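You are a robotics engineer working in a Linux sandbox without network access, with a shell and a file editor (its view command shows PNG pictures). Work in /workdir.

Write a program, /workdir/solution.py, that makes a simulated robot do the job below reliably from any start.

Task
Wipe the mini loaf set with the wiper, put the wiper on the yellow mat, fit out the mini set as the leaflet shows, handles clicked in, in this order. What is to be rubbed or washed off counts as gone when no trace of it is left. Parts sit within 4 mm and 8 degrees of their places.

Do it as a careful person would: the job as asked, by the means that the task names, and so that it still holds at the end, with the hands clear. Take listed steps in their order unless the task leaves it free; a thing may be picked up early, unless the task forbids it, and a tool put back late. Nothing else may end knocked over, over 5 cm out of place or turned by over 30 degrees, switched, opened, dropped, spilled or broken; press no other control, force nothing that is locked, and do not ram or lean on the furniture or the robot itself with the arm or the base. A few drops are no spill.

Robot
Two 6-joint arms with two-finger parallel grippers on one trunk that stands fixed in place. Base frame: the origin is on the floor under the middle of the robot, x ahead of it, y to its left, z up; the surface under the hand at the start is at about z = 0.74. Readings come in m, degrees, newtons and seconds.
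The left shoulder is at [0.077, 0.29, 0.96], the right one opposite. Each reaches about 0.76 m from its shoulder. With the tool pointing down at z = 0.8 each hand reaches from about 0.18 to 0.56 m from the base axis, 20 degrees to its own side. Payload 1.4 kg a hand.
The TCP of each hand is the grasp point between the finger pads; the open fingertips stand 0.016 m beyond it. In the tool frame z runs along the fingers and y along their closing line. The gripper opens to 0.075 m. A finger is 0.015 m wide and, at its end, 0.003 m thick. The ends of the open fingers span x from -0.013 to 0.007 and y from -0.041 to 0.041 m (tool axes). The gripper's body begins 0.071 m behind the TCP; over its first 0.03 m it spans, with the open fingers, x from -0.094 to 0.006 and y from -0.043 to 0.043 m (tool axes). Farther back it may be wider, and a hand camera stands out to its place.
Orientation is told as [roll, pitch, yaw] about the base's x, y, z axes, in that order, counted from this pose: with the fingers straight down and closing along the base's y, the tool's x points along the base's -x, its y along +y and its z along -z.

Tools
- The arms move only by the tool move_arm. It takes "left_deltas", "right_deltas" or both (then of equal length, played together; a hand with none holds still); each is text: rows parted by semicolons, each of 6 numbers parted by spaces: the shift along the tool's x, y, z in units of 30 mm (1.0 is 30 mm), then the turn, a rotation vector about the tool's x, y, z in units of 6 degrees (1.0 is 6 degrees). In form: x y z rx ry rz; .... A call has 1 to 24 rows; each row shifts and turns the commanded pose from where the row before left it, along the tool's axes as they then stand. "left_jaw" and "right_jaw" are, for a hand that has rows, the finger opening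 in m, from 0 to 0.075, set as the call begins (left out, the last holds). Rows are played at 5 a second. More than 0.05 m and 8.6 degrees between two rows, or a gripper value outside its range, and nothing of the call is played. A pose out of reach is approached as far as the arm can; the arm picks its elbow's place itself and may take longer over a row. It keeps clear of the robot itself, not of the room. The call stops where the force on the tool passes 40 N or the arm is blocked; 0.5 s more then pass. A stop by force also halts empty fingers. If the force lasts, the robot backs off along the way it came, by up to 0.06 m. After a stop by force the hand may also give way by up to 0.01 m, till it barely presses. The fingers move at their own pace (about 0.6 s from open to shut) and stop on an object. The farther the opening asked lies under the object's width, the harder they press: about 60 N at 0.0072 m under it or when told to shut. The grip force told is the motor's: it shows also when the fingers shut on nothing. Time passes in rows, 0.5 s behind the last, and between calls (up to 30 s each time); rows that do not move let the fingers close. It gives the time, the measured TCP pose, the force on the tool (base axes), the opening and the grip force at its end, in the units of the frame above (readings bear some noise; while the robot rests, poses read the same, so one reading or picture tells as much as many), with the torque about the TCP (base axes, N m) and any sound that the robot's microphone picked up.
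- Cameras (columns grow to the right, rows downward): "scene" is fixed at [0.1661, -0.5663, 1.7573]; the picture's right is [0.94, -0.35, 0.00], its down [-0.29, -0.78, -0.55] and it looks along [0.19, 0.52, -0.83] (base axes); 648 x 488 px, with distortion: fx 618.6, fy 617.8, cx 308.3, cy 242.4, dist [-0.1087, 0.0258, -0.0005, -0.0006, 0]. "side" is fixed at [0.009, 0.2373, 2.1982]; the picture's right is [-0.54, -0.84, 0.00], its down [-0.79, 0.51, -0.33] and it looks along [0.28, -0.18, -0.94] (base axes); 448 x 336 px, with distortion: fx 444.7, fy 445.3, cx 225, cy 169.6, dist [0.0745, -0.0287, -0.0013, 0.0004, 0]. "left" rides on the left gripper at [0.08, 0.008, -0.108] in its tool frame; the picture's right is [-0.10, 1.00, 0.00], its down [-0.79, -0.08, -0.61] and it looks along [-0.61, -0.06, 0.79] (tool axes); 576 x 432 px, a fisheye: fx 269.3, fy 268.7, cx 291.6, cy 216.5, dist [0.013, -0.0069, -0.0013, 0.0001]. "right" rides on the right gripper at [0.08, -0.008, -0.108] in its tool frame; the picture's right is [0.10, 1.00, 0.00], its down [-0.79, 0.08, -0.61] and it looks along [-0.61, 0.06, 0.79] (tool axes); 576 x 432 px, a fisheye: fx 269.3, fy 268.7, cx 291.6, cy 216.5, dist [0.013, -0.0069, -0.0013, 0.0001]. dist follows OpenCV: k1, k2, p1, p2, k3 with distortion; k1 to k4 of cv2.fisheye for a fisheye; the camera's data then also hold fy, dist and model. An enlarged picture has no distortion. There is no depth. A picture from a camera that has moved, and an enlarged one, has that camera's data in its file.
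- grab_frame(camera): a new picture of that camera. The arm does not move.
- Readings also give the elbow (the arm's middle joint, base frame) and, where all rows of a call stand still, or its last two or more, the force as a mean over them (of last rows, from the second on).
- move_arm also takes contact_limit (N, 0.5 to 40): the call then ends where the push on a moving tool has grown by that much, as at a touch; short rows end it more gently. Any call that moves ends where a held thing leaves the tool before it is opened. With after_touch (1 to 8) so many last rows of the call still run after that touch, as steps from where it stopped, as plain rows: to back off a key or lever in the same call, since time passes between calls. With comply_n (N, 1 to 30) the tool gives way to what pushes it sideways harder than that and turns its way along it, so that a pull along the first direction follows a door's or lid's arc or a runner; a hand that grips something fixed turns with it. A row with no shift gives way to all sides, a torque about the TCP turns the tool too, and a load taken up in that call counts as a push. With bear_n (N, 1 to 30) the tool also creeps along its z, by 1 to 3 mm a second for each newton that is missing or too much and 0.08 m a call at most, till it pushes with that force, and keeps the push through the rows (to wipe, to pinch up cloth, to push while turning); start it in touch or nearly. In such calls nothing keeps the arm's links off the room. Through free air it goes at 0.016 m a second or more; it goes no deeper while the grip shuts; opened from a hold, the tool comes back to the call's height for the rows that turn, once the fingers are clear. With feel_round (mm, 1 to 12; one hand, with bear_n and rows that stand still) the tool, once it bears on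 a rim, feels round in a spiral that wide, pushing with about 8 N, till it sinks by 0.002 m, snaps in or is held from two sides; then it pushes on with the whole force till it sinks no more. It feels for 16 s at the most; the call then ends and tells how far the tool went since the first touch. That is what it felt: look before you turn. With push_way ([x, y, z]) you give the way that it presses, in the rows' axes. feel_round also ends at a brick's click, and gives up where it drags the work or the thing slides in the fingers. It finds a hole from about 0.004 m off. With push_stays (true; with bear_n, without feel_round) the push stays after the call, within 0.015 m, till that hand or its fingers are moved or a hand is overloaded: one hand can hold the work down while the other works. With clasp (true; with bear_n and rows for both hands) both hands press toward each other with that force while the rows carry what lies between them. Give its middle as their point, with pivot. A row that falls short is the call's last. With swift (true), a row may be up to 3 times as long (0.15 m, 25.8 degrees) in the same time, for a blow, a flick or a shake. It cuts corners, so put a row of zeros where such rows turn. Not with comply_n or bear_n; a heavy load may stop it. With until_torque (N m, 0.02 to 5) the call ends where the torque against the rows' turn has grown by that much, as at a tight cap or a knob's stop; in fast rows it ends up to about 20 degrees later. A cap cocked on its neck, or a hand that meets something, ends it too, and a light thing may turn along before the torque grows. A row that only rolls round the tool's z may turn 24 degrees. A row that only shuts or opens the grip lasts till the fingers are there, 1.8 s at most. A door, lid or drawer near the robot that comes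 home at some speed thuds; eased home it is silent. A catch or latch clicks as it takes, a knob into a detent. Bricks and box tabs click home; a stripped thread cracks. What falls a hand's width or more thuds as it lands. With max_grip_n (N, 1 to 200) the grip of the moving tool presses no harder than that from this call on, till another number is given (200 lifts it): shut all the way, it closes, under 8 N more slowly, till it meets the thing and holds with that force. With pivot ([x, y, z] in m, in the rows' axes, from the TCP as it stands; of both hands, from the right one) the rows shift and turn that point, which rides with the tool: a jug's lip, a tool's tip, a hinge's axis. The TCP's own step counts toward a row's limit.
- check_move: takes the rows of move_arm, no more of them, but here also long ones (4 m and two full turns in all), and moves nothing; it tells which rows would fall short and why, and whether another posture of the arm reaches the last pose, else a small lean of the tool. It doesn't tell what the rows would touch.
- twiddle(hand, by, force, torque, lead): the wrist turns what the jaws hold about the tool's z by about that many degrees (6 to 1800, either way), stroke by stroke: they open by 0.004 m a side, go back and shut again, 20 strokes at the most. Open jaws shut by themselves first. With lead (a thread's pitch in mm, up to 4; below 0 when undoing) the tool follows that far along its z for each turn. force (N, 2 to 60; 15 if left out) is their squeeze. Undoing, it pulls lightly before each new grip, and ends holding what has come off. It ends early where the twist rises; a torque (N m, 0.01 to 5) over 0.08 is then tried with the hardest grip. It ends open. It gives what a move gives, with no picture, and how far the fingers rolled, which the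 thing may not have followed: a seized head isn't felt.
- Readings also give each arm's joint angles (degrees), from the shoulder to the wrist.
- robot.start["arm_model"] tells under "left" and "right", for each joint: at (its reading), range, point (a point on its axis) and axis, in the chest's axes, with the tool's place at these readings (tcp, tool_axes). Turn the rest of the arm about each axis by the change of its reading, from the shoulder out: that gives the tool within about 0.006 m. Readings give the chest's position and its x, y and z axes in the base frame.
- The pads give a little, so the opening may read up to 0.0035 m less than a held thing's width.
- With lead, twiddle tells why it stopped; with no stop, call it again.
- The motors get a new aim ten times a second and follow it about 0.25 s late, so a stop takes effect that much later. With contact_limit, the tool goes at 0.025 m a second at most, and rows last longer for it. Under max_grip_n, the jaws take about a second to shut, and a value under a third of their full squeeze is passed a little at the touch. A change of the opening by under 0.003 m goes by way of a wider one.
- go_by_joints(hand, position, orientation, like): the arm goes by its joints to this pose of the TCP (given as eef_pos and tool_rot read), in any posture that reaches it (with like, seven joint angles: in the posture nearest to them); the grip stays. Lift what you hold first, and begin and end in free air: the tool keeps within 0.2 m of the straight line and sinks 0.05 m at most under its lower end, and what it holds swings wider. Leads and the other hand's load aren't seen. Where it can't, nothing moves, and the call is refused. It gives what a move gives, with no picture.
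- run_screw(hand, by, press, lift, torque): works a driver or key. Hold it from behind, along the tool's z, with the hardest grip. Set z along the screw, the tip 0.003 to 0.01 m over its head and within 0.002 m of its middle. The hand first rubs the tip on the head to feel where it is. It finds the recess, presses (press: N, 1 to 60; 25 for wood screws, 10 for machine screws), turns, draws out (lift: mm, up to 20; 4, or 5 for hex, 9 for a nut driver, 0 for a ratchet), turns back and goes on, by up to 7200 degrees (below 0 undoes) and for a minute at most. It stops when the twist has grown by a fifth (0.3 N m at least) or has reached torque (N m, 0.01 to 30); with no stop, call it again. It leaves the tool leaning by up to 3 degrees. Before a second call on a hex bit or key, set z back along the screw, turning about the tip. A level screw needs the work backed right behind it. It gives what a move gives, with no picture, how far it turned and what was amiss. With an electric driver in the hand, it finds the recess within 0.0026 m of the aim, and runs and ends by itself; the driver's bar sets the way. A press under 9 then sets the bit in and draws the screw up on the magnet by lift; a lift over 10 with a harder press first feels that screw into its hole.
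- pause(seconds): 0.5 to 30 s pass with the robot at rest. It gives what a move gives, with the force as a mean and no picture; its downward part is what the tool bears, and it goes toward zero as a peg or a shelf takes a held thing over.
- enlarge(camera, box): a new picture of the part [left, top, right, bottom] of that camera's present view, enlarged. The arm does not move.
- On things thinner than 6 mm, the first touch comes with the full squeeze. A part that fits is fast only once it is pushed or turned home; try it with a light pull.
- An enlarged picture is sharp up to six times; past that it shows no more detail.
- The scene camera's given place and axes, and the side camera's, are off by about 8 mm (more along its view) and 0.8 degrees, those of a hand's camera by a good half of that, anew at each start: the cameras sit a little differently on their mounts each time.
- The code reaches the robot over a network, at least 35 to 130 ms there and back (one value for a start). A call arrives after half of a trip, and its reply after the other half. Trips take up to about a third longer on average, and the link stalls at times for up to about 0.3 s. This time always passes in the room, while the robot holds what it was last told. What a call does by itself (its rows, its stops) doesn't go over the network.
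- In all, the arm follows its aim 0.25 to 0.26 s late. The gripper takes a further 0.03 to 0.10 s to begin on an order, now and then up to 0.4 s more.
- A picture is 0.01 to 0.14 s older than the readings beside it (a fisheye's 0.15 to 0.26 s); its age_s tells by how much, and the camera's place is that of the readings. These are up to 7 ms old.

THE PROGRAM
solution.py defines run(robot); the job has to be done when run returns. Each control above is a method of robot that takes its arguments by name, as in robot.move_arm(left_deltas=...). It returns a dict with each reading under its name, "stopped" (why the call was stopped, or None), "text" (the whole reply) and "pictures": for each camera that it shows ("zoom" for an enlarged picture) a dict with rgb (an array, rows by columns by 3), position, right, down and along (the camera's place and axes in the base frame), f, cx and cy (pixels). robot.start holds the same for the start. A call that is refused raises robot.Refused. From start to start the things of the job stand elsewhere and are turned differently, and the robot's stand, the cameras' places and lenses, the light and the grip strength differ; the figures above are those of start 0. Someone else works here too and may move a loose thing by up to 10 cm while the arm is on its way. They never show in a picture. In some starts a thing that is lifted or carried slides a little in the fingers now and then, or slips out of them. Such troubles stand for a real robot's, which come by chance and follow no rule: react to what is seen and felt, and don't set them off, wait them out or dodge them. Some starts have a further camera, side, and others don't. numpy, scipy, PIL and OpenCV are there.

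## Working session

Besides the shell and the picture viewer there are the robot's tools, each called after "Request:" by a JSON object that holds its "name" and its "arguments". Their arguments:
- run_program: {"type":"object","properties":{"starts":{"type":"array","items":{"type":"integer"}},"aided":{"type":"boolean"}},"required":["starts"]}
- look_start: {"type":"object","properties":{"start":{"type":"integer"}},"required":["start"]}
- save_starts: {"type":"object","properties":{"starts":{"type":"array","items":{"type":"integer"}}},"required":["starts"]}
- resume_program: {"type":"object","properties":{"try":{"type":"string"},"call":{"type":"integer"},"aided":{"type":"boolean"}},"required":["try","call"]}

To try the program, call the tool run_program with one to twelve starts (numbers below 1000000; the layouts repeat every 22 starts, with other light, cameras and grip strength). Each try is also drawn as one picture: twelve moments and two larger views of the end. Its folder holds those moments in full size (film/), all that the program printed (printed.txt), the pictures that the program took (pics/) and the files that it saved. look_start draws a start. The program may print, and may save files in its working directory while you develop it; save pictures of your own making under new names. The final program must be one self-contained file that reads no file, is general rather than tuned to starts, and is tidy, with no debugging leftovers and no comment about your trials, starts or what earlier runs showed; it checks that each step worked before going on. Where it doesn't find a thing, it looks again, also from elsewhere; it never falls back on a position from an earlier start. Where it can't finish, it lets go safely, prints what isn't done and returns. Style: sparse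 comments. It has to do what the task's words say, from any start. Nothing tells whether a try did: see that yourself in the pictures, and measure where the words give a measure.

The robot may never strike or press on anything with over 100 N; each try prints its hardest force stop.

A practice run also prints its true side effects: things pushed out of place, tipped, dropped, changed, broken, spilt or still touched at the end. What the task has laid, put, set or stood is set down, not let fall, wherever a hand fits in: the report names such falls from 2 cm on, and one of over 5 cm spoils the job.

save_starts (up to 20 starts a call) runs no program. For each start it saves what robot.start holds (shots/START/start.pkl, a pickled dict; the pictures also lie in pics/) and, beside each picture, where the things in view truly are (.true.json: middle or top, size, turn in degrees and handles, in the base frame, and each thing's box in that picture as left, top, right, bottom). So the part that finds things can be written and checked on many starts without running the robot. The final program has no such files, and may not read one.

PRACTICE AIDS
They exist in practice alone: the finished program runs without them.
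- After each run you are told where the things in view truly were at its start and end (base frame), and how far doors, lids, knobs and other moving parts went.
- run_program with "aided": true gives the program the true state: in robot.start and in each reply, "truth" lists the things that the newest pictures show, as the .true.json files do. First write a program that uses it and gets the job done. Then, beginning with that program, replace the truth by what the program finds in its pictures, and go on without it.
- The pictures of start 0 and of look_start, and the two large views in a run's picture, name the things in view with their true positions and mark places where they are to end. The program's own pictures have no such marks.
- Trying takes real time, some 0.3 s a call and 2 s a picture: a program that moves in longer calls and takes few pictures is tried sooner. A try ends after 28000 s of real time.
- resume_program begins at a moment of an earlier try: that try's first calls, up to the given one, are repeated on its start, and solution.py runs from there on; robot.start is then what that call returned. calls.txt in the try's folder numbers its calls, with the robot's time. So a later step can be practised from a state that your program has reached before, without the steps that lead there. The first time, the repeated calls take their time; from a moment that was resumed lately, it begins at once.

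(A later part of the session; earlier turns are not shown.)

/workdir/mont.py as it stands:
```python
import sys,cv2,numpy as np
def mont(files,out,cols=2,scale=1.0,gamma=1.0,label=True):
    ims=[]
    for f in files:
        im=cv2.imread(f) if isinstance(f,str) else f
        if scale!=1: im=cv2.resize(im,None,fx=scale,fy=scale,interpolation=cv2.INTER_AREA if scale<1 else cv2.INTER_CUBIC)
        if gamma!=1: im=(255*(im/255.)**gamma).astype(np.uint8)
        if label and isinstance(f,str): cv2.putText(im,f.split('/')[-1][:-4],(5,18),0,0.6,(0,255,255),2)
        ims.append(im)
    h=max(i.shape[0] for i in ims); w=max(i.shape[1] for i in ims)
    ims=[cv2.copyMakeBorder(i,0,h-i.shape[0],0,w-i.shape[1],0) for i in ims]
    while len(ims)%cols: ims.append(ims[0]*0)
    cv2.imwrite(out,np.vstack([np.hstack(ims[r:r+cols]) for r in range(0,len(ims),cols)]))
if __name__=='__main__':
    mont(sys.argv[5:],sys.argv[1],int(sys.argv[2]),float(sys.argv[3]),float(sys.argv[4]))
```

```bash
        arm.jaws(0)
        note('shut', thing.name, arm.width, mmdeg(inv(pose @ route.grip) @ arm.pose))  # dev
        if not 0.4 * kind.thickness < arm.width < kind.thickness + 0.003:
            arm.jaws(kind.opening)
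            arm.line(raised(pose @ route.grip, 50))
            self.doubt(thing, spread([6, 6, 1], [1, 1, 4]))
            return False
        place = inv(arm.pose) @ pose
        place[1, 3] = inv(route.grip)[1, 3]
        self.put(thing, place, spread(1.2, 1.5), arm)
        arm.line(raised(pose @ route.grip, 22), step=8)
        arm.line(raised(pose @ route.grip, 50))
        self.check(arm)
        return True

    def look_held(self, arm, *others):
        """Finds how the thing sits in the fingers now."""
        thing = arm.held
        for doubt in (spread(1.5, 1.5), spread(6, 8)):
            self.doubt(thing, doubt)
            if self.look(arm, thing, *others):
                return True
            self.check(arm)
        return False

    def release(self, route, cov):
        """Lets the thing go at its place and draws the hand up."""
        arm, thing = route.arm, route.thing
        arm.jaws(thing.kind.opening)
        pose = inv(route.place.origin) @ thing.pose
        self.put(thing, flat(*pose[:2, 3], yaw_of(pose), route.pose[2, 3]), cov, route.place.holder)
        arm.line(raised(arm.pose, 20), raised(arm.pose, 48), step=12)

    def set_down(self, route):
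        arm = route.arm
        self.travel(arm, route.at(z=25))
        self.look_held(arm)
        arm.line(route.at(z=6), step=10)
        arm.line(route.at(z=-3), step=5, free=False)
        self.check(arm)
        self.release(route, ON_TABLE)
EOF
cat > src/i_wipe.py <<'EOF'


# ---------------------------------------------------------------- wiping

TINS = (PITCH, 0.0, -PITCH)
LANES = [(0, 0), (1, 0), (0, 0), (-1, 0), (-1, 1), (0, 1), (1, 1), (1, 0), (1, -1), (0, -1), (-1, -1), (-1, 0), (0, 0)]


class Wiper(Hands):

    def strokes(self, arm, tin):
        """Tool poses with the fingertips on the middle, the sides and the corners of a tin's floor, and their cost."""
        yaw, lean, roll, share = grid((-20, -10, 0, 10, 20), np.arange(0, 37, 4), np.arange(-18, 19, 3), (1, 0.88, 0.75))
        room, poses, total = self.room(), {}, 0.0
        for i, j in set(LANES):
            x, y = 60 * i * share, 18 * j * share
            T = self.set.pose @ tips(x, tin + y, TIN_Z + 7, yaw, lean, roll)
            cost = (room.strain(arm, T, 0.003, -3) + 40 * (1 - share) + (yaw / 15) ** 2
                    + ((lean - 18 - 15 * i) / 10) ** 2 + ((roll - 9 * j) / 8) ** 2)
            best = cost.argmin()
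            poses[i, j], total = raised(T[best], -7), total + cost[best]
        return poses, total

    def reaching(self, points, opening, leans=(8, 18, 28, 36, 43, 49), arms=None):
        """For each arm, the best pose with the fingertips at one of the points, whose order is their merit."""
        i, yaw, lean = grid(np.arange(len(points)), np.arange(-90, 91, 15), leans)
        T = tips(*np.transpose(points)[:, i] / MM, yaw, lean)
        room, found = self.room(self.mat), {}
        for arm in arms or self.arms:
            cost = sum(room.strain(arm, raised(T, z), opening) for z in (6, 60)) / 2
            cost += (yaw / 45) ** 2 + ((lean - 15) / 20) ** 2 + norm(points[i] - points[0], axis=1) / 0.008
            found[arm] = cost.min(), T[cost.argmin()]
        return found

    def find_cloth(self):
        for view, _ in self.lookouts():
            cells = self.cloth_cells(view)
            if cells is not None:
                return cells
        raise Stuck('the wiper is not to be seen')

    def pinch_spots(self, cells):
        """Points of the cloth, from its middle outward, on what it lies on."""
        middle = cells.mean(0)
        spots = middle + np.transpose(grid(*[np.array([0, -12, 12, -24, 24]) * MM] * 2, [0]))
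        spots[:, 2] = TABLE + 4 * MM
        return spots

    def take_cloth(self, arm):
        """Pinches the cloth up by its middle; False where that is out of this arm's reach."""
        cells = self.find_cloth()
        for _ in range(4):
            cost, pose = self.reaching(self.pinch_spots(cells), CLOTH.opening, arms=[arm])[arm]
            note('pinch', arm.name, cost, cells.mean(0) * 1000, len(cells), pose[:3, 3] * 1000, yaw_of(pose @ HALF_TURN), 180 - tilt_of(pose))  # dev
            if not np.isfinite(cost):
                return False
            self.travel(arm, raised(pose, 75), 0.075)
            view = self.picture(arm)
            self.see(view, self.set)
            near = self.cloth_cells(view)
            note('cloth near', None if near is None else (near.mean(0) * 1000, len(near)), view=view)  # dev
            if near is not None and norm(near.mean(0) - cells.mean(0)) < 0.025:
                arm.line(raised(pose, 10), jaw=CLOTH.opening)
                arm.line(raised(pose, -8), step=6, free=False)
                arm.send([arm.command] * 4, 0)
                arm.line(raised(pose, 30), raised(pose, 110))
                note('pinched', arm.width)  # dev
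                if arm.width > 0.4 * CLOTH.thickness:
                    self.put(self.cloth, np.eye(4), ON_TABLE, arm)
                    return True
            cells = self.find_cloth()
        raise Stuck('the wiper cannot be taken up')

    def lay_cloth(self, arm, shift=(0, 0, 0)):
        """Lays the cloth on the mat, as near to a point shifted from its middle as the arm gets."""
        spots = self.mat.pose[:3, 3] + shift + np.transpose(grid(*[np.array([0, -12, 12, -24, 24, -36, 36]) * MM] * 2, [0.016]))
        pose = self.reaching(spots, CLOTH.opening, arms=[arm])[arm][1]
        note('lay', arm.name, pose[:3, 3] * 1000, yaw_of(pose @ HALF_TURN), 180 - tilt_of(pose))  # dev
        self.travel(arm, raised(pose, 90))
        arm.line(pose)
        self.check(arm)
        arm.send([arm.command] * 3, CLOTH.opening)
        self.lose(self.cloth)
        arm.line(raised(pose, 80), jaw=0.075)

    def scrub(self, arm, tin):
        poses = self.strokes(arm, tin)[0]
        self.travel(arm, raised(poses[0, 0], 115))
        arm.line(raised(poses[0, 0], 4))
        for way in (1, -1):
            goals = [raised(offset(*self.set.pose[:3, :2] @ [7 * i, 9 * j * way]) @ poses[i, j * way], -9) for i, j in LANES]
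            for goal in goals:  # dev
                arm.line(goal, step=12, free=False)  # dev
                note('   wipe', (apply(inv(self.set.pose) @ goal, [0, 0, 0.016]) / MM - [0, tin, TIN_Z]).round(), (apply(inv(self.set.pose) @ arm.pose, [0, 0, 0.016]) / MM - [0, tin, TIN_Z]).round(), arm.force, arm.width)  # dev
            self.check(arm)
        arm.line(raised(poses[0, 0], 30), raised(poses[0, 0], 125))
        self.doubt(self.set, spread([1.2, 1.2, 0], [0, 0, 0.3]))
        self.check(arm)

    def overlook(self, tin):
        """Brings a hand's camera to where it sees all of a tin's floor."""
        x, y, z, yaw, lean = grid((-85, -50, 0), (-40, -20, 0, 20, 40), (170, 200, 230), np.arange(-90, 91, 15), (-5, 3, 10))
        R = tips(0, 0, 0, yaw, lean)[:, :3, :3]
        floor = apply(self.set.pose, np.transpose(grid(np.linspace(-TIN_X, TIN_X, 7), (tin - TIN_Y, tin, tin + TIN_Y), [TIN_Z])) * MM)
        found = []
        for arm in self.arms:
            T = self.set.pose @ offset(x, tin + y, z, R) @ frame(-arm.eye[:3, 3])
            P = apply(inv(T @ arm.eye), floor)
            lost = ~arm.lens.in_sight(P, 12) | hidden(P.reshape(-1, 3), apply(inv(arm.eye), gripper_faces(0.075))).reshape(len(T), -1)
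            cost = self.room().strain(arm, T, 0.075, 10) + 3 * lost.sum(1) + (y / 30) ** 2 + (x / 70) ** 2 + arm.parked
            found.append((cost.min(), arm, T[cost.argmin()]))
        cost, arm, pose = min(found, key=lambda entry: entry[0])
        note('overlook', tin, arm.name, cost, yaw_of(pose @ HALF_TURN))  # dev
        self.travel(arm, pose, 0.075)
        view = self.picture(arm)
        self.see_fingers(view)
        self.see(view, self.set)
        return self.picture(arm, floor)

    def stained(self, tin):
        view = self.overlook(tin)
        points = apply(self.set.pose, level_grid(np.array([-76, 76, tin - 33, tin + 33]) * MM, TIN_Z * MM, 0.25 * MM))
        rgb = view.colours(apply(inv(view.eye.camera), points))[0]
        cv2.imwrite('tin%03d_%d.png' % (DEV['calls'], tin), rgb[::-1, :, ::-1])  # dev
        return False

    def wipe(self):
        dirty = TINS
        for tin in TINS:  # dev
            self.stained(tin)  # dev
        for _ in range(3):
            costs = {tin: {arm: self.strokes(arm, tin)[1] for arm in self.arms} for tin in dirty}
            note('stroke costs', [[round(float(c), 1) for c in costs[tin].values()] for tin in dirty])  # dev
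            share = {arm: [tin for tin in dirty if min(self.arms, key=costs[tin].get) is arm] for arm in self.arms}
            for arm in (self.right, self.left):
                if share[arm]:
                    if not self.take_cloth(arm):
                        raise Stuck('cloth out of reach')
                    for tin in share[arm]:
                        self.scrub(arm, tin)
                    far = arm is self.right and share[self.left] and self.mat.pose[1, 3] < -0.24
                    self.lay_cloth(arm, (-0.025, 0.04, 0) if far else (0, 0, 0))
            dirty = [tin for tin in dirty if self.stained(tin)]
            if not dirty:
                return
EOF
cat > src/j_job.py <<'EOF'


# ---------------------------------------------------------------- fitting out

FLOOR_Z, LID_Z, HANDLE_DEPTH = TIN_Z + 6, 50.0, 22.0
IN_SET = spread([1, 1, 0.5], [0.5, 0.5, 1])


def both_ways(T):
    return np.array([T, T @ HALF_TURN])


def rises(*mm):
    return offset(z=np.array(mm))


class Job(Wiper):

    def survey(self):
        self.park(*self.arms)
        things = [self.set, *self.floors, self.rack, *self.lids]
        if not self.find(things):
            missing = {thing.name for thing in things if thing.place is None} or {'mat'}
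            raise Stuck('not found: ' + ', '.join(missing))
        for thing, place in zip(self.dividers + self.handles, np.r_[SLOTS, HOLES]):
            self.put(thing, place, spread([1, 1.5, 0.3], [0.3, 2, 1] if thing.kind is DIVIDER else [3, 0.3, 1]), self.rack)
        for arm in self.arms:
            middle = self.set.pose[1, 3] / 2
            for x, y, z, yaw, lean, jaw in ((0.4, 0.12, 0.92, -15, 10, 0.075), (0.48, 0.04, 0.88, -80, 25, 0.03)):
                self.travel(arm, tool([x, middle + y * arm.side, z], yaw * arm.side, lean), jaw)
                view = self.picture(arm)
                self.see_fingers(view)
                for thing in (self.set, *self.floors):
                    self.see(view, thing)
        corners = np.concatenate([apply(thing.pose, thing.shape.corners()).reshape(-1, 3) for thing in (self.mat, *things[1:])])
        self.bounds = ConvexHull(corners[:, :2]).equations

    def seated(self, route, mm=3.0, deg=4.0):
        """Looks whether a thing that was let go sits at its place."""
        thing = route.thing
        for doubt in (spread(1, 1), spread(5, 6)):
            self.doubt(thing, doubt)
            if self.look(route.arm, thing):
                note('seated?', thing.name, mmdeg(inv(route.pose) @ thing.place))  # dev
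                return bool(np.all(np.less(gap(route.pose, thing.place), (mm, deg))))
        note('seated? not seen', thing.name)  # dev
        return True

    def seat_floor(self, route):
        arm = route.arm
        self.travel(arm, route.at(z=62))
        self.look_held(arm)
        arm.line(route.at(z=25), step=12)
        note('floor', route.miss(), arm.force)  # dev
        arm.line(route.at(z=8), step=8)
        note('floor', route.miss(), arm.force)  # dev
        arm.line(route.at(z=-3), step=5, free=False)
        note('floor', route.miss(), arm.force)  # dev
        self.check(arm)
        self.release(route, IN_SET)
        return self.seated(route)

    def seat_divider(self, route):
        arm = route.arm
        self.travel(arm, route.at(z=53))
        self.look_held(arm)
        for z in (32, 25, 20, 12):
            arm.line(route.at(z=z), step=10)
            note('divider', z, route.miss(), arm.force)  # dev
        arm.line(route.at(z=-3), step=5, free=False)
        note('divider', route.miss(), arm.force)  # dev
        self.check(arm)
        self.release(route, IN_SET)
        return self.seated(route, 3.5, 7)

    def slide_lid(self, route):
        arm = route.arm
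        self.travel(arm, route.at(x=-172, z=18))
        self.look_held(arm)
        arm.reach(route.at(x=-172, z=4), 1.5)
        self.look_held(arm)
        for x, z in ((-172, 4), (-154, 3.5), (-154, -3), (-130, -3), (-90, -1), (-40, 0), (6, 0)):
            arm.line(route.at(x=x, z=z), step=10, free=x < -154 or z > 0)
            note('lid', x, z, route.miss(), arm.force, arm.heard.count('click'))  # dev
            if z == -3:  # dev
                self.doubt(route.thing, spread(0.5, 0.5)); self.look(arm, route.thing)  # dev
                note('lid seen', mmdeg(inv(route.pose) @ inv(self.set.pose) @ route.thing.pose))  # dev
                snap(self, 'lid', cube(apply(route.thing.pose, [0.07, 0, 0.005]), 0.05))  # dev
        self.check(arm)
        self.release(route, IN_SET)
        self.doubt(self.set, spread([1.2, 1.2, 0], [0, 0, 0.3]))
        return self.seated(route)

    def click_handle(self, route):
        arm = route.arm
        self.travel(arm, route.at(z=HANDLE_DEPTH + 25))
        self.look_held(arm)
        for attempt in range(4):
            arm.reach(route.at(z=HANDLE_DEPTH + 10), 1.5, 2)
            tips_ = apply(route.thing.pose, [[-0.04, 0, 0.03], [0.04, 0, 0.03], [-0.04, 0, -0.015], [0.04, 0, -0.015]])
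            view = self.picture(arm, tips_)
            self.see(view, route.thing), self.see(view, self.set)
            snap(self, 'sockets', tips_)  # dev
            for z in (6, 3, 0, -3, -7):
                arm.line(route.at(z=HANDLE_DEPTH + z), step=6, free=z >= 0)
                note('handle', z, route.miss() - [0, 0, HANDLE_DEPTH], arm.force)  # dev
                if z == 0:  # dev
                    snap(self, 'sockets', tips_); snap(self, 'sockets', tips_[2:3], arm)  # dev
            miss = route.miss()
            if miss[2] < HANDLE_DEPTH - 2 and norm(miss[:2]) < 3:
                break
        for z in (10, 5, 0, -5, -10, -15, -20, -30, -40):
            arm.line(route.at(z=z), step=6, free=False)
            note('handle press', z, route.miss(), arm.force)  # dev
            if 'click' in arm.heard:
                break
        snap(self, 'pressed', tips_)  # dev
        arm.line(arm.pose, free=False)
        self.release(route, spread([1, 1, 5], 1))
        return self.seated(route, 30)

    def fit(self, things, goal, insert, stands=()):
        """Brings one of the things to the goal, by way of a stand where no grip does it in one."""
        things = [thing for thing in things if not thing.done]
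        for _ in range(8):
            try:
                routes = [self.plan(thing, goal) for thing in things]
                if min(route.cost for route in routes) > 6:
                    routes = [self.plan(thing, goal, stands or [self.table_stands(thing)]) for thing in things]
                route = min(routes, key=lambda route: route.cost)
                note_route(route, routes, goal)  # dev
                if not np.isfinite(route.cost):
                    raise Stuck('no way to bring a ' + things[0].name)
                if not self.pick(route):
                    continue
                things = [route.thing]
                if route.place.holder is None:
                    self.set_down(route)
                elif insert(route) and route.place is goal:
                    route.thing.done = True
                    return
            except Astray as astray:
                near = astray.thing.pose[:3, 3]
                self.lose(astray.thing)
                if not self.find([astray.thing], near):
                    raise Stuck('a %s is lost' % astray.thing.name)
        raise Stuck('a %s does not go to its place' % things[0].name)

    def fit_floors(self):
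        for tin in TINS:
            self.fit(self.floors, Place(self.set, both_ways(offset(0, tin, TIN_Z)), rises(0, 25, 62)), self.seat_floor)

    def fit_dividers(self):
        slots = [Place(self.set, both_ways(offset(0, tin, FLOOR_Z)), rises(0, 22, 53), SLANTS) for tin in TINS]
        for i, slot in enumerate(slots):
            self.fit(self.dividers, slot, self.seat_divider, slots[i + 1:])

    def fit_lids(self):
        for tin in TINS:
            way = offset(np.array([0, 0, -85, -172]), 0, np.array([48, 0, 0, 18]))
            self.fit(self.lids, Place(self.set, offset(0, tin, LID_Z)[None], way), self.slide_lid)

    def fit_handles(self):
        ends = [Place(self.set, both_ways(offset(0, y, SOCKET_Z - HANDLE_DEPTH)), rises(0, 22, 48)) for y in (SOCKET_Y, -SOCKET_Y)]
        for end in ends:
            self.fit(self.handles, end, self.click_handle)
EOF
sed -i 's/^from scipy.spatial.transform import Rotation/from scipy.spatial import ConvexHull\nfrom scipy.spatial.transform import Rotation/' src/a_geom.py
python3 - <<'EOF'
p='/workdir/src/z_dev.py'; s=open(p).read()
s+='''

MOVES = []


def log_move(arm, path, way, free):
    c = joint_angles(inv(arm.shoulder) @ arm.command)[0]
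    MOVES.append((DEV['calls'], arm.side, len(path), free, arm.meant, path[-1], way, arm.bias, c, arm.q, arm.force))


def note_fit(cell, view, thing, shape, prior, fit, cover, good):
    if fit.count:
        sd = np.sqrt(np.diag(fit.cov))
        note('see' if good else 'NOSEE', view.eye.name, 'w' if view.fisheye else 'z', thing.name, 's %.2f t %.2f n %d off %.1f' % (fit.score, fit.tab, fit.count, fit.off),
             mmdeg(inv(prior) @ fit.T).round(1), view=view, items=[(shape, fit.T, cover)])


def note_route(route, routes, goal):
    if route.arm is None:
        return note('ROUTE none')
    G = route.grip
    note('ROUTE', route.thing.name, route.arm.name, [round(float(r.cost), 1) for r in routes], 'direct' if route.place is goal else 'stand', 'from', route.thing.pose[:3, 3] * 1000, round(yaw_of(route.thing.pose)),
         'tip', apply(G, [0, 0, 0.016]) * 1000, 'dir', G[:3, 2], 'slant', round(tilt_of(route.start)), round(tilt_of(route.end)), 'to', route.pose[:3, 3] * 1000, round(yaw_of(route.pose)))


def note_truth(cell):
    names = {'loaf set': 'mini loaf set', 'false floor': 'pierced false floor', 'lid': 'mini sliding lid', 'divider': 'tin divider', 'handle': 'carrying handle', 'mat': 'yellow mat'}
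    for thing in cell.known():
        ts = [t for t in (cell.robot.truth or []) if t['name'] == names.get(thing.name)]
        if ts:
            t = min(ts, key=lambda t: norm(np.array(t.get('centre', t.get('top')))[:2] - thing.pose[:2, 3]))
            note('truth', thing.name, (thing.pose[:2, 3] - np.array(t.get('centre', t.get('top')))[:2]) * 1000, round(wrap(yaw_of(thing.pose) - t['yaw'] - 90, 360 if thing.name == 'lid' else 180), 1))


def staged(robot, stages, resume=None):
    import traceback
    robot = Counted(robot)
    job = restore(robot, resume) if resume else Job(robot)
    for stage in stages:
        try:
            t = time.time()
            (getattr(job, stage) if isinstance(stage, str) else lambda: stage(job))()
            checkpoint(job, stage)
        except Exception as e:
            traceback.print_exc(file=sys.stdout)
            note('FAILED', stage, repr(e))
            checkpoint(job, 'failed')
            break
    pickle.dump(MOVES, open('moves.pkl', 'wb'))
    print('END')
'''
s=s.replace("import pickle, time, os","import pickle, time, os, sys")
s=s.replace("""            if isinstance(o, type) and""","""            if isinstance(o, Kind) and o.name != 'mat':
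                return 'class ' + [k for k, v in globals().items() if v is o][0]
            if isinstance(o, type) and""")
s=s.replace("""    DEV.update(dev)
""","""    DEV.update(dev)
    for thing in obj.things:
        thing.shape = thing.kind.shape
""")
s=s.replace("""    print('%d %.0fs' % (DEV['calls'], DEV['clock']), *a)""","""    print('%d %.0fs' % (DEV['calls'], DEV['clock']), *a, file=LOG, flush=True)""")
s=s.replace("DEV = dict(calls=0, n=0, clock=0.0)","DEV = dict(calls=0, n=0, clock=0.0)\nLOG = open('log.txt', 'a') if not os.environ.get('OFFLINE') else sys.stdout")
s=s.replace("traceback.print_exc(file=sys.stdout)","traceback.print_exc(file=LOG)")
s=s.replace("    print('END')\n","    print('END', stage)\n")
open(p,'w').write(s)
EOF
cat > mk <<'EOF'
#!/bin/bash
cd /workdir; cat src/[a-z]_*.py "$@" > solution.py; python3 -m py_compile solution.py && wc -l solution.py
EOF
sed -i "s#src/\[a-y\]_\*.py#src/[a-z]_*.py#; 1s/^/import os; os.environ['OFFLINE']='1'\n/" dev.py; head -4 dev.py
```

```text
import os; os.environ['OFFLINE']='1'
import json,glob,cv2,numpy as np,pickle,sys,os,time
for _f in sorted(glob.glob('/workdir/src/[a-z]_*.py')): exec(compile(open(_f).read(),_f,'exec'))
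from mont import mont
```

```bash
cd /workdir && ls && wc -l src/* && cat mk py dev.py
```

```text
__pycache__
dev.py
mk
mont.py
old
pics
py
runs
shots
solution.py
src
start0
w
  118 src/a_geom.py
  294 src/b_vision.py
  162 src/c_shapes.py
   81 src/d_belief.py
  218 src/e_arm.py
   53 src/f_kinds.py
  165 src/g_cell.py
  221 src/h_hands.py
  145 src/i_wipe.py
  166 src/j_job.py
  142 src/z_dev.py
 1765 total
#!/bin/bash
cd /workdir; cat src/[a-z]_*.py "$@" > solution.py; python3 -m py_compile solution.py && wc -l solution.py
#!/bin/bash
cd /workdir; PYTHONPATH=/workdir:$PYTHONPATH exec python3 "$@"
import os; os.environ['OFFLINE']='1'
import json,glob,cv2,numpy as np,pickle,sys,os,time
for _f in sorted(glob.glob('/workdir/src/[a-z]_*.py')): exec(compile(open(_f).read(),_f,'exec'))
from mont import mont
np.set_printoptions(precision=2,suppress=True,linewidth=170)
def load(path):
    path=path.replace('.png','')
    c=json.load(open(path+'.json'))
    for k in ('position','right','down','along','dist'):
        if k in c: c[k]=np.array(c[k],float)
    c['rgb']=cv2.imread(path+'.png')[:,:,::-1].copy()
    return c
def pic(run,n,start='*'):
    return load(glob.glob(f'/workdir/runs/{run:03d}_start{start}/pics/{n:03d}_*.png')[0])
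def truth(i):
    th={}
    for f in glob.glob(f'/workdir/shots/{i%22}/pics/*.true.json'):
        for x in json.load(open(f))['things']:
            th[(x['name'],tuple(x.get('centre',x.get('top'))))]=x
    return [th[k] for k in sorted(th)]
def named(i,name): return [t for t in truth(i) if name in t['name']]
def overlay(view,items,scale=2,gamma=0.7,crop=None):
    im=cv2.resize(view.rgb[:,:,::-1],None,fx=scale,fy=scale,interpolation=cv2.INTER_CUBIC)
    im=(255*(im/255.)**gamma).astype(np.uint8)
    for it in items:
        shape,T,col=it[:3]
        uv,n,J,seen=view.samples(shape,T,it[3] if len(it)>3 else NO_FACES)
        for p in ((uv[seen]+0.5)*scale-0.5): cv2.circle(im,(int(p[0]*8),int(p[1]*8)),8,col,-1,cv2.LINE_AA,3)
    if crop: im=im[crop[1]*scale:crop[3]*scale,crop[0]*scale:crop[2]*scale].copy()
    return im
def rect(v,origin,ax,ay,w,h,res=0.0002,grid=0.01,gamma=0.75):
    u=np.arange(-w/2,w/2,res); vv=np.arange(-h/2,h/2,res)
    P=np.array(origin)+u[None,:,None]*np.array(ax)-vv[:,None,None]*np.array(ay)
    uv=v.project(apply(inv(v.pose),P)).astype(np.float32)
    im=cv2.remap(v.rgb[:,:,::-1],uv[...,0],uv[...,1],cv2.INTER_CUBIC)
    im=(255*(im/255.)**gamma).astype(np.uint8)
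    for k in range(-30,31):
        x=int(round((k*grid+w/2)/res)); y=int(round((-k*grid+h/2)/res))
        cv2.putText(im,str(round(k*grid*1000)),(x-5,12),0,0.4,(0,255,255)); cv2.putText(im,str(round(k*grid*1000)),(2,y+4),0,0.4,(0,255,255))
        for j in range(-30,31):
            cv2.circle(im,(x,int(round((-j*grid+h/2)/res))),1,(0,0,255),-1)
    return im
def mmdeg(T):
    v=untwist(T); return np.r_[v[:3]*1000,np.degrees(v[3:])]
```

```bash
cd /workdir && cat src/a_geom.py src/b_vision.py
```

```text
import cv2
import numpy as np
from scipy import ndimage
from scipy.linalg import block_diag
from scipy.spatial import ConvexHull
from scipy.spatial.transform import Rotation

MM = 0.001
TABLE = 0.74
DOWN = np.diag([-1.0, 1.0, -1.0])
inv = np.linalg.inv
norm = np.linalg.norm


# ---------------------------------------------------------------- poses

def rotmat(v):
    return Rotation.from_rotvec(v).as_matrix()


def rotvec(R):
    return Rotation.from_matrix(R).as_rotvec()


def turn(axis, deg):
    a, i = np.radians(deg), 'xyz'.index(axis)
    j, k, R = (i + 1) % 3, (i + 2) % 3, np.zeros(np.shape(a) + (3, 3))
    R[..., i, i], R[..., j, j], R[..., k, k], R[..., k, j], R[..., j, k] = 1, np.cos(a), np.cos(a), np.sin(a), -np.sin(a)
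    return R


def frame(p=(0, 0, 0), R=np.eye(3)):
    T = np.zeros(np.broadcast_shapes(np.shape(p)[:-1], np.shape(R)[:-2]) + (4, 4))
    T[..., :3, :3], T[..., :3, 3], T[..., 3, 3] = R, p, 1
    return T


def offset(x=0.0, y=0.0, z=0.0, R=np.eye(3)):
    """A pose whose shift is given in mm."""
    return frame(np.stack(np.broadcast_arrays(x, y, z), -1) * MM, R)


def grid(*ranges):
    """All combinations of the values, one array for each range."""
    return [v.ravel() for v in np.meshgrid(*ranges, indexing='ij')]


def flat(x, y, yaw=0.0, z=TABLE):
    return frame(np.stack(np.broadcast_arrays(x, y, z), -1), turn('z', yaw))


def tool(p, yaw=0.0, lean=0.0):
    """Tool pose; with lean above 0 the fingers point away from the hand's camera."""
    return frame(p, turn('z', yaw) @ turn('y', np.negative(lean)) @ DOWN)


def tips(x, y, z, yaw=0.0, lean=0.0, roll=0.0):
    """Tool pose with the fingertips at a place given in mm; the roll is about the x axis of that place."""
    return offset(x, y, z, turn('x', roll) @ turn('z', yaw) @ turn('y', np.negative(lean)) @ DOWN) @ offset(z=-16)


def raised(T, mm):
    return offset(z=mm) @ T


def apply(T, P):
    P = np.asarray(P, float)
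    return P @ np.swapaxes(T[..., :3, :3], -1, -2) + (T[..., None, :3, 3] if T.ndim > 2 else T[:3, 3])


def yaw_of(T):
    return np.degrees(np.arctan2(T[1, 0], T[0, 0]))


def tilt_of(T):
    return np.degrees(np.arccos(np.clip(T[2, 2], -1, 1)))


def wrap(deg, period=360.0):
    return (deg + period / 2) % period - period / 2


def unit(v):
    return v / (norm(v, axis=-1, keepdims=True) + 1e-12)


def twist(v):
    return frame(v[:3], rotmat(v[3:]))


def untwist(T):
    return np.r_[T[:3, 3], rotvec(T[:3, :3])]


def between(A, B, share):
    return frame(A[:3, 3] + share * (B[:3, 3] - A[:3, 3]),
                 A[:3, :3] @ rotmat(share * rotvec(A[:3, :3].T @ B[:3, :3])))


def gap(A, B):
    """Distance in mm and angle in degrees between two poses."""
    v = untwist(inv(A) @ B)
    return norm(v[:3]) / MM, np.degrees(norm(v[3:]))


def adjoint(T):
    R = T[:3, :3]
    return np.block([[R, np.cross(T[:3, 3], R.T).T], [np.zeros((3, 3)), R]])


def spread(mm, deg):
    """Covariance of a twist from deviations in mm and degrees."""
    return np.diag(np.r_[np.broadcast_to(mm, 3) * MM, np.radians(np.broadcast_to(deg, 3))] ** 2)


def carried(cov, T):
    A = adjoint(T)
    return A @ cov @ A.T


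# ---------------------------------------------------------------- pictures

EDGE = 0.025
NO_FACES = np.zeros((0, 4, 3))


class Shape:
    """Edge samples, opaque four-sided faces and solid boxes of a rigid thing, given in mm."""

    def __init__(self):
        self.P, self.D = np.zeros((0, 3)), np.zeros((0, 3))
        self.radius, self.tag = np.zeros(0), np.zeros(0, str)
        self.faces, self.seats, self.halves = NO_FACES, np.zeros((0, 4, 4)), np.zeros((0, 3))

    def line(self, a, b, tag, radius=0.0, step=4.0, n=None):
        a, b = np.array(a, float), np.array(b, float)
        n = n or max(1, round(norm(b - a) / step))
        P = (a + np.outer((np.arange(n) + 0.5) / n, b - a)) * MM
        for r in ([radius, -radius] if radius else [0.0]):
            self.P, self.D = np.r_[self.P, P], np.r_[self.D, np.tile(unit(b - a), (n, 1))]
            self.radius, self.tag = np.r_[self.radius, [r * MM] * n], np.r_[self.tag, [tag] * n]

    def ring(self, c, r, tag, n=8):
        for t in np.arange(n) * 2 * np.pi / n:
            p, d = c + r * np.array([np.cos(t), np.sin(t), 0]), np.array([-np.sin(t), np.cos(t), 0])
            self.line(p - d, p + d, tag, n=1)

    def face(self, *corners):
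        self.faces = np.r_[self.faces, np.array([corners], float) * MM]

    def band(self, lower, upper):
        for i in range(4):
            self.face(lower[i - 1], lower[i], upper[i], upper[i - 1])

    def block(self, lower, upper):
        self.band(lower, upper)
        self.face(*lower)
        self.face(*upper)

    def solid(self, x0, x1, y0, y1, z0, z1, T=np.eye(4)):
        self.seats = np.r_[self.seats, [T @ offset((x0 + x1) / 2, (y0 + y1) / 2, (z0 + z1) / 2)]]
        self.halves = np.r_[self.halves, [np.abs([x1 - x0, y1 - y0, z1 - z0]) * MM / 2]]

    def box(self, x0, x1, y0, y1, z0, z1):
        self.block(oblong(x0, x1, y0, y1, z0), oblong(x0, x1, y0, y1, z1))
        self.solid(x0, x1, y0, y1, z0, z1)

    def add(self, other, T):
        self.P, self.D = np.r_[self.P, apply(T, other.P)], np.r_[self.D, other.D @ T[:3, :3].T]
        self.radius, self.tag = np.r_[self.radius, other.radius], np.r_[self.tag, other.tag]
        self.faces = np.r_[self.faces, apply(T, other.faces)]

    def corners(self):
        return apply(self.seats, self.halves[:, None] * np.transpose(grid(*[(-1, 1)] * 3)))

    def outline(self, T):
        """Sample points in the camera's frame; those of a rod lie on its silhouette."""
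        P, D = apply(T, self.P), self.D @ T[:3, :3].T
        return P + self.radius[:, None] * unit(np.cross(D, P)), D


def oblong(x0, x1, y0, y1, z):
    return [(x0, y0, z), (x1, y0, z), (x1, y1, z), (x0, y1, z)]


def hidden(P, faces, slack=0.4 * MM):
    """Which points lie behind one of the faces, all in the camera's frame."""
    if not len(faces) or not len(P):
        return np.zeros(len(P), bool)
    sides = np.cross(faces, np.roll(faces, -1, 1))
    s = (P @ sides.reshape(-1, 3).T).reshape(len(P), -1, 4)
    within = (s > 0).all(2) | (s < 0).all(2)
    n = unit(np.cross(faces[:, 2] - faces[:, 0], faces[:, 3] - faces[:, 1]))
    d = (n * faces.mean(1)).sum(1)
    n, d = n * np.sign(d)[:, None], np.abs(d)
    return (within & (P @ n.T > d + slack)).any(1)


class Picture:
    BINS = 8

    def __init__(self, rgb):
        self.rgb, (self.h, self.w) = rgb, rgb.shape[:2]
        self.grad = self.maps = None

    def gradients(self):
        if self.grad is None:
            soft = cv2.GaussianBlur(np.log(self.rgb.astype(np.float32) + 0.3 * self.rgb.mean()), (0, 0), 0.8)
            self.grad = np.dstack([cv2.Sobel(soft, -1, 1, 0) / 8, cv2.Sobel(soft, -1, 0, 1) / 8])
        return self.grad

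    @staticmethod
    def strength(gx, gy, nx, ny):
        across = norm(gx * nx + gy * ny, axis=-1)
        return np.maximum(across - 0.8 * norm(gy * nx - gx * ny, axis=-1), 0)

    def edge_maps(self):
        """Per edge direction and per tolerance, how surely an edge passes each pixel."""
        if self.maps is None:
            g = self.gradients()
            u, v = np.meshgrid(np.arange(self.w, dtype=np.float32), np.arange(self.h, dtype=np.float32))
            self.maps = {r: np.zeros((self.BINS, self.h, self.w), np.float32) for r in (1, 2, 4)}
            for b in range(self.BINS):
                nx, ny = float(np.cos(b * np.pi / self.BINS)), float(np.sin(b * np.pi / self.BINS))
                s = self.strength(g[..., :3], g[..., 3:], nx, ny)
                crest = np.all([s >= cv2.remap(s, u + k * nx, v + k * ny, cv2.INTER_LINEAR) for k in (-1, 1)], 0)
                s = crest * s * s / (s * s + EDGE ** 2)
                for r in self.maps:
                    disc = cv2.getStructuringElement(cv2.MORPH_ELLIPSE, (2 * r + 1, 2 * r + 1))
                    m = cv2.GaussianBlur(cv2.dilate(s, disc), (0, 0), 0.6 * r)
                    self.maps[r][b, 1:-1, 1:-1] = (m - 0.5 * cv2.blur(m, (31, 31)))[1:-1, 1:-1]
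        return self.maps

    def profiles(self, uv, n, reach):
        """Edge strength along the normals n, in half-pixel steps."""
        d = np.arange(-2 * reach, 2 * reach + 1) / 2
        at = (uv[:, None] + d[:, None] * n[:, None]).astype(np.float32)
        g = self.gradients()
        gx, gy = (cv2.remap(np.ascontiguousarray(part), at[..., 0], at[..., 1], cv2.INTER_CUBIC)
                  for part in (g[..., :3], g[..., 3:]))
        return d, self.strength(gx, gy, n[:, 0, None, None], n[:, 1, None, None])


class View(Picture):
    """A picture with its lens, and the faces in the camera's frame that hide parts of it."""

    def __init__(self, picture):
        super().__init__(picture['rgb'])
        axes = np.stack([picture['right'], picture['down'], picture['along']], 1)
        self.told = frame(picture['position'], Rotation.from_matrix(axes).as_matrix())
        self.c, self.cover, self.fisheye = picture, NO_FACES, picture.get('model') == 'fisheye'

    def project(self, P):
        c, (x, y, z) = self.c, np.moveaxis(P, -1, 0)
        k = c.get('dist', np.zeros(5))
        if self.fisheye:
            r = np.hypot(x, y) + 1e-12
            t = np.arctan2(r, z)
            g = t * (1 + k[0] * t ** 2 + k[1] * t ** 4 + k[2] * t ** 6 + k[3] * t ** 8) / r
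            x, y = x * g, y * g
        else:
            x, y = (np.clip(v / np.maximum(z, 1e-4), -4, 4) for v in (x, y))
            r = np.minimum(x * x + y * y, 1.0)
            g = 1 + k[0] * r + k[1] * r ** 2 + k[4] * r ** 3
            x, y = (x * g + 2 * k[2] * x * y + k[3] * (r + 2 * x * x),
                    y * g + k[2] * (r + 2 * y * y) + 2 * k[3] * x * y)
        return np.stack([c['cx'] + c['f'] * x, c['cy'] + c.get('fy', c['f']) * y], -1) - 0.5

    def in_sight(self, P, margin=4):
        u, v = np.moveaxis(self.project(P), -1, 0)
        ok = (u > margin) & (u < self.w - 1 - margin) & (v > margin) & (v < self.h - 1 - margin)
        return ok & (P[..., 2] > (0.5 if self.fisheye else 0.2) * norm(P, axis=-1))

    def colours(self, P):
        """The colours at a grid of points in the camera's frame, and where the picture has them."""
        uv = self.project(P).astype(np.float32)
        return cv2.remap(self.rgb, uv, None, cv2.INTER_LINEAR, borderMode=cv2.BORDER_REPLICATE), self.in_sight(P, 1)

    def samples(self, shape, T, cover=None):
        """Pixels, normals and their change with a twist of the shape at T in the camera's frame."""
        P, D = shape.outline(T)
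        uv = self.project(P)
        t = self.project(P + 1e-4 * D) - uv
        moves = np.stack([np.broadcast_to(a, P.shape) for a in T[:3, :3].T]
                         + [np.cross(a, P - T[:3, 3]) for a in T[:3, :3].T], 1)
        J = (self.project(P[:, None] + 1e-5 * moves) - uv[:, None]) / 1e-5
        seen = self.in_sight(P) & (norm(np.cross(D, unit(P)), axis=1) > 0.25)
        if cover is not None:
            seen[seen] = ~hidden(P[seen], np.r_[apply(T, shape.faces), self.cover, cover])
        return uv, unit(t[:, ::-1] * [1, -1]), J, seen


class Fit:
    """A shape's pose in a camera's frame, with its covariance and the share of edges that were met."""

    def __init__(self, T, cov, met=np.zeros(0), tags=np.zeros(0, str), off=0.0):
        self.T, self.cov, self.count, self.off = T, cov, len(met), off
        self.score = met.mean() if len(met) else 0.0
        self.tab = met[tags == 'tab'].mean() if (tags == 'tab').sum() > 7 else self.score


def edge_offsets(view, uv, n, reach):
    """Offsets of the edge crests along each normal, and how sure each is."""
    d, s = view.profiles(uv, n, reach)
    a, b, c = s[:, :-2], s[:, 1:-1], s[:, 2:]
    crest = (b > a) & (b >= c)
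    at = d[1:-1] + 0.25 * (a - c) / np.minimum(a - 2 * b + c, -1e-9) * crest
    return at, crest * b * b / (b * b + EDGE ** 2)


def refine(view, shape, T, prior, cov, cover=NO_FACES, widths=(2.0, 1.4, 1.0, 0.7, 0.7)):
    """Draws the shape's edges onto the picture's."""
    known = inv(cov)
    seen = view.samples(shape, T, cover)[3]
    if seen.sum() < 8:
        return Fit(T, cov)
    share = min(1.0, 40 / seen.sum())
    for width in widths:
        uv, n, J, _ = (v[seen] for v in view.samples(shape, T))
        A = (J * n[:, None]).sum(2)
        at, sure = edge_offsets(view, uv, n, int(3 * width) + 1)
        step, away = np.zeros(6), untwist(inv(prior) @ T)
        for _ in range(6):
            w = sure * np.exp(-0.5 * ((at - (A @ step)[:, None]) / width) ** 2)
            total = w.sum(1)
            aim = (w * at).sum(1) / (total + 1e-9)
            weight = share * total / (total + 0.25) / 0.5 ** 2
            H = (A.T * weight) @ A + known
            step = np.linalg.solve(H, A.T @ (weight * aim) - known @ away)
        T = T @ twist(step)
    away = untwist(inv(prior) @ T)
    return Fit(T, inv(H), w.max(1), shape.tag[seen], float(np.sqrt(away @ known @ away)))


def locate(view, shape, prior, cov, cover=NO_FACES, tries=6):
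    """Finds the shape within about three deviations of the prior, in the camera's frame."""
    uv, n, J, seen = view.samples(shape, prior, cover)
    if seen.sum() < 8:
        return Fit(prior, cov)
    rng = np.random.default_rng(0)
    pick = rng.permutation(np.flatnonzero(seen))[:400]
    L = np.linalg.cholesky(cov + 1e-14 * np.eye(6))
    B = np.einsum('nkd,kj->jnd', J[pick], L)
    _, sigma, axes = np.linalg.svd(B.reshape(6, -1).T / np.sqrt(len(pick)), full_matrices=False)
    B, L = np.einsum('ij,jnd->ind', axes, B).astype(np.float32), L @ axes.T
    layer = np.round(np.arctan2(n[pick, 1], n[pick, 0]) * view.BINS / np.pi).astype(int) % view.BINS
    maps, base = view.edge_maps(), uv[pick].astype(np.float32) + 0.5

    def worth(Z, r, count):
        out = []
        for z in np.array_split(Z, len(Z) // 4000 + 1):
            at = (base[:count] + np.tensordot(z.astype(np.float32), B[:, :count], 1)).astype(np.int32)
            out.append(maps[r][layer[:count], at[..., 1].clip(0, view.h - 1), at[..., 0].clip(0, view.w - 1)].mean(1))
        return np.concatenate(out) - 0.004 * (Z * Z).sum(1)

    def best_apart(Z, value, keep, apart):
        chosen = []
        for i in np.argsort(-value)[:40 * keep]:
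            if not chosen or norm((Z[chosen] - Z[i]) * sigma, axis=1).min() > apart:
                chosen.append(i)
                if len(chosen) == keep:
                    break
        return Z[chosen]

    count = int(np.clip(6 * np.prod(np.maximum(1.0, sigma * 0.8)), 300, 100000))
    Z = np.r_[np.zeros((1, 6)), 1.25 * rng.standard_normal((count, 6))]
    Z = best_apart(Z, worth(Z, 4, 120), 120, 4.0)
    for r, jump, keep in ((4, 2.0, 60), (2, 1.2, 24), (1, 0.6, tries)):
        value = worth(Z, r, 400)
        for _ in range(10):
            trial = Z[:, None] + rng.standard_normal((len(Z), 12, 6)) * np.minimum(0.6, jump / (sigma + 1e-9))
            v = worth(trial.reshape(-1, 6), r, 400).reshape(len(Z), -1)
            better = v.max(1) > value
            Z[better], value[better] = trial[better, v.argmax(1)[better]], v.max(1)[better]
        Z = best_apart(Z, value, keep, r + 0.5)
    fits = [refine(view, shape, prior @ twist(L @ z), prior, cov, cover) for z in Z]
    return max(fits, key=lambda f: f.score * min(1.0, f.count / seen.sum()) ** 0.3 - 0.003 * f.off ** 2)


def level_grid(area, z, cell):
    X, Y = np.meshgrid(np.arange(area[0], area[1], cell), np.arange(area[2], area[3], cell))
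    return np.dstack([X, Y, np.full_like(X, z)])


def sightings(view, camera, shape, rest, area, yaws, taken, keep):
    """Likely poses of a shape that lies as at rest, turned by one of the yaws, in the area and off the taken outlines."""
    P, D = apply(rest, shape.P), shape.D @ rest[:3, :3].T
    P += shape.radius[:, None] * unit(np.cross(D, [0, 0, 1]))
    level = np.abs(D[:, 2]) < 0.3
    crowd = (np.abs(P[:, None, 2] - P[level, 2]) < 2.5 * MM).sum(1) * level
    z = P[crowd.argmax(), 2]
    use = np.random.default_rng(0).permutation(np.flatnonzero(level & (np.abs(P[:, 2] - z) < 4 * MM)))[:90]
    P, D, cell = P[use], D[use], 1.8 * MM
    pad = int(norm(P[:, :2], axis=1).max() / cell) + 2
    points = level_grid(np.add(area, np.array([-1, 1, -1, 1]) * pad * cell), z, cell)
    rgb, shown = view.colours(apply(inv(camera), points))
    maps = Picture(rgb).edge_maps()[1] * shown
    h, w = np.subtract(shown.shape, 2 * pad)
    worth = np.zeros((len(yaws), h, w), np.float32)
    for total, yaw in zip(worth, yaws):
        at, d = np.round(P @ turn('z', yaw).T / cell).astype(int) + pad, D @ turn('z', yaw).T
        layers = np.round(np.arctan2(d[:, 0], -d[:, 1]) * view.BINS / np.pi).astype(int) % view.BINS
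        for layer, (i, j, _) in zip(layers, at):
            total += maps[layer, j:j + h, i:i + w]
    best, found = worth.max(0), []
    for outline in taken:
        cv2.fillConvexPoly(best, cv2.convexHull(((outline[:, :2] - area[::2]) / cell).astype(np.int32)), -1.0)
    for _ in range(keep):
        j, i = np.unravel_index(best.argmax(), best.shape)
        found.append(flat(*points[j + pad, i + pad, :2], yaws[worth[:, j, i].argmax()], 0) @ rest)
        best[max(j - 6, 0):j + 7, max(i - 6, 0):i + 7] = -1.0
    return found
```

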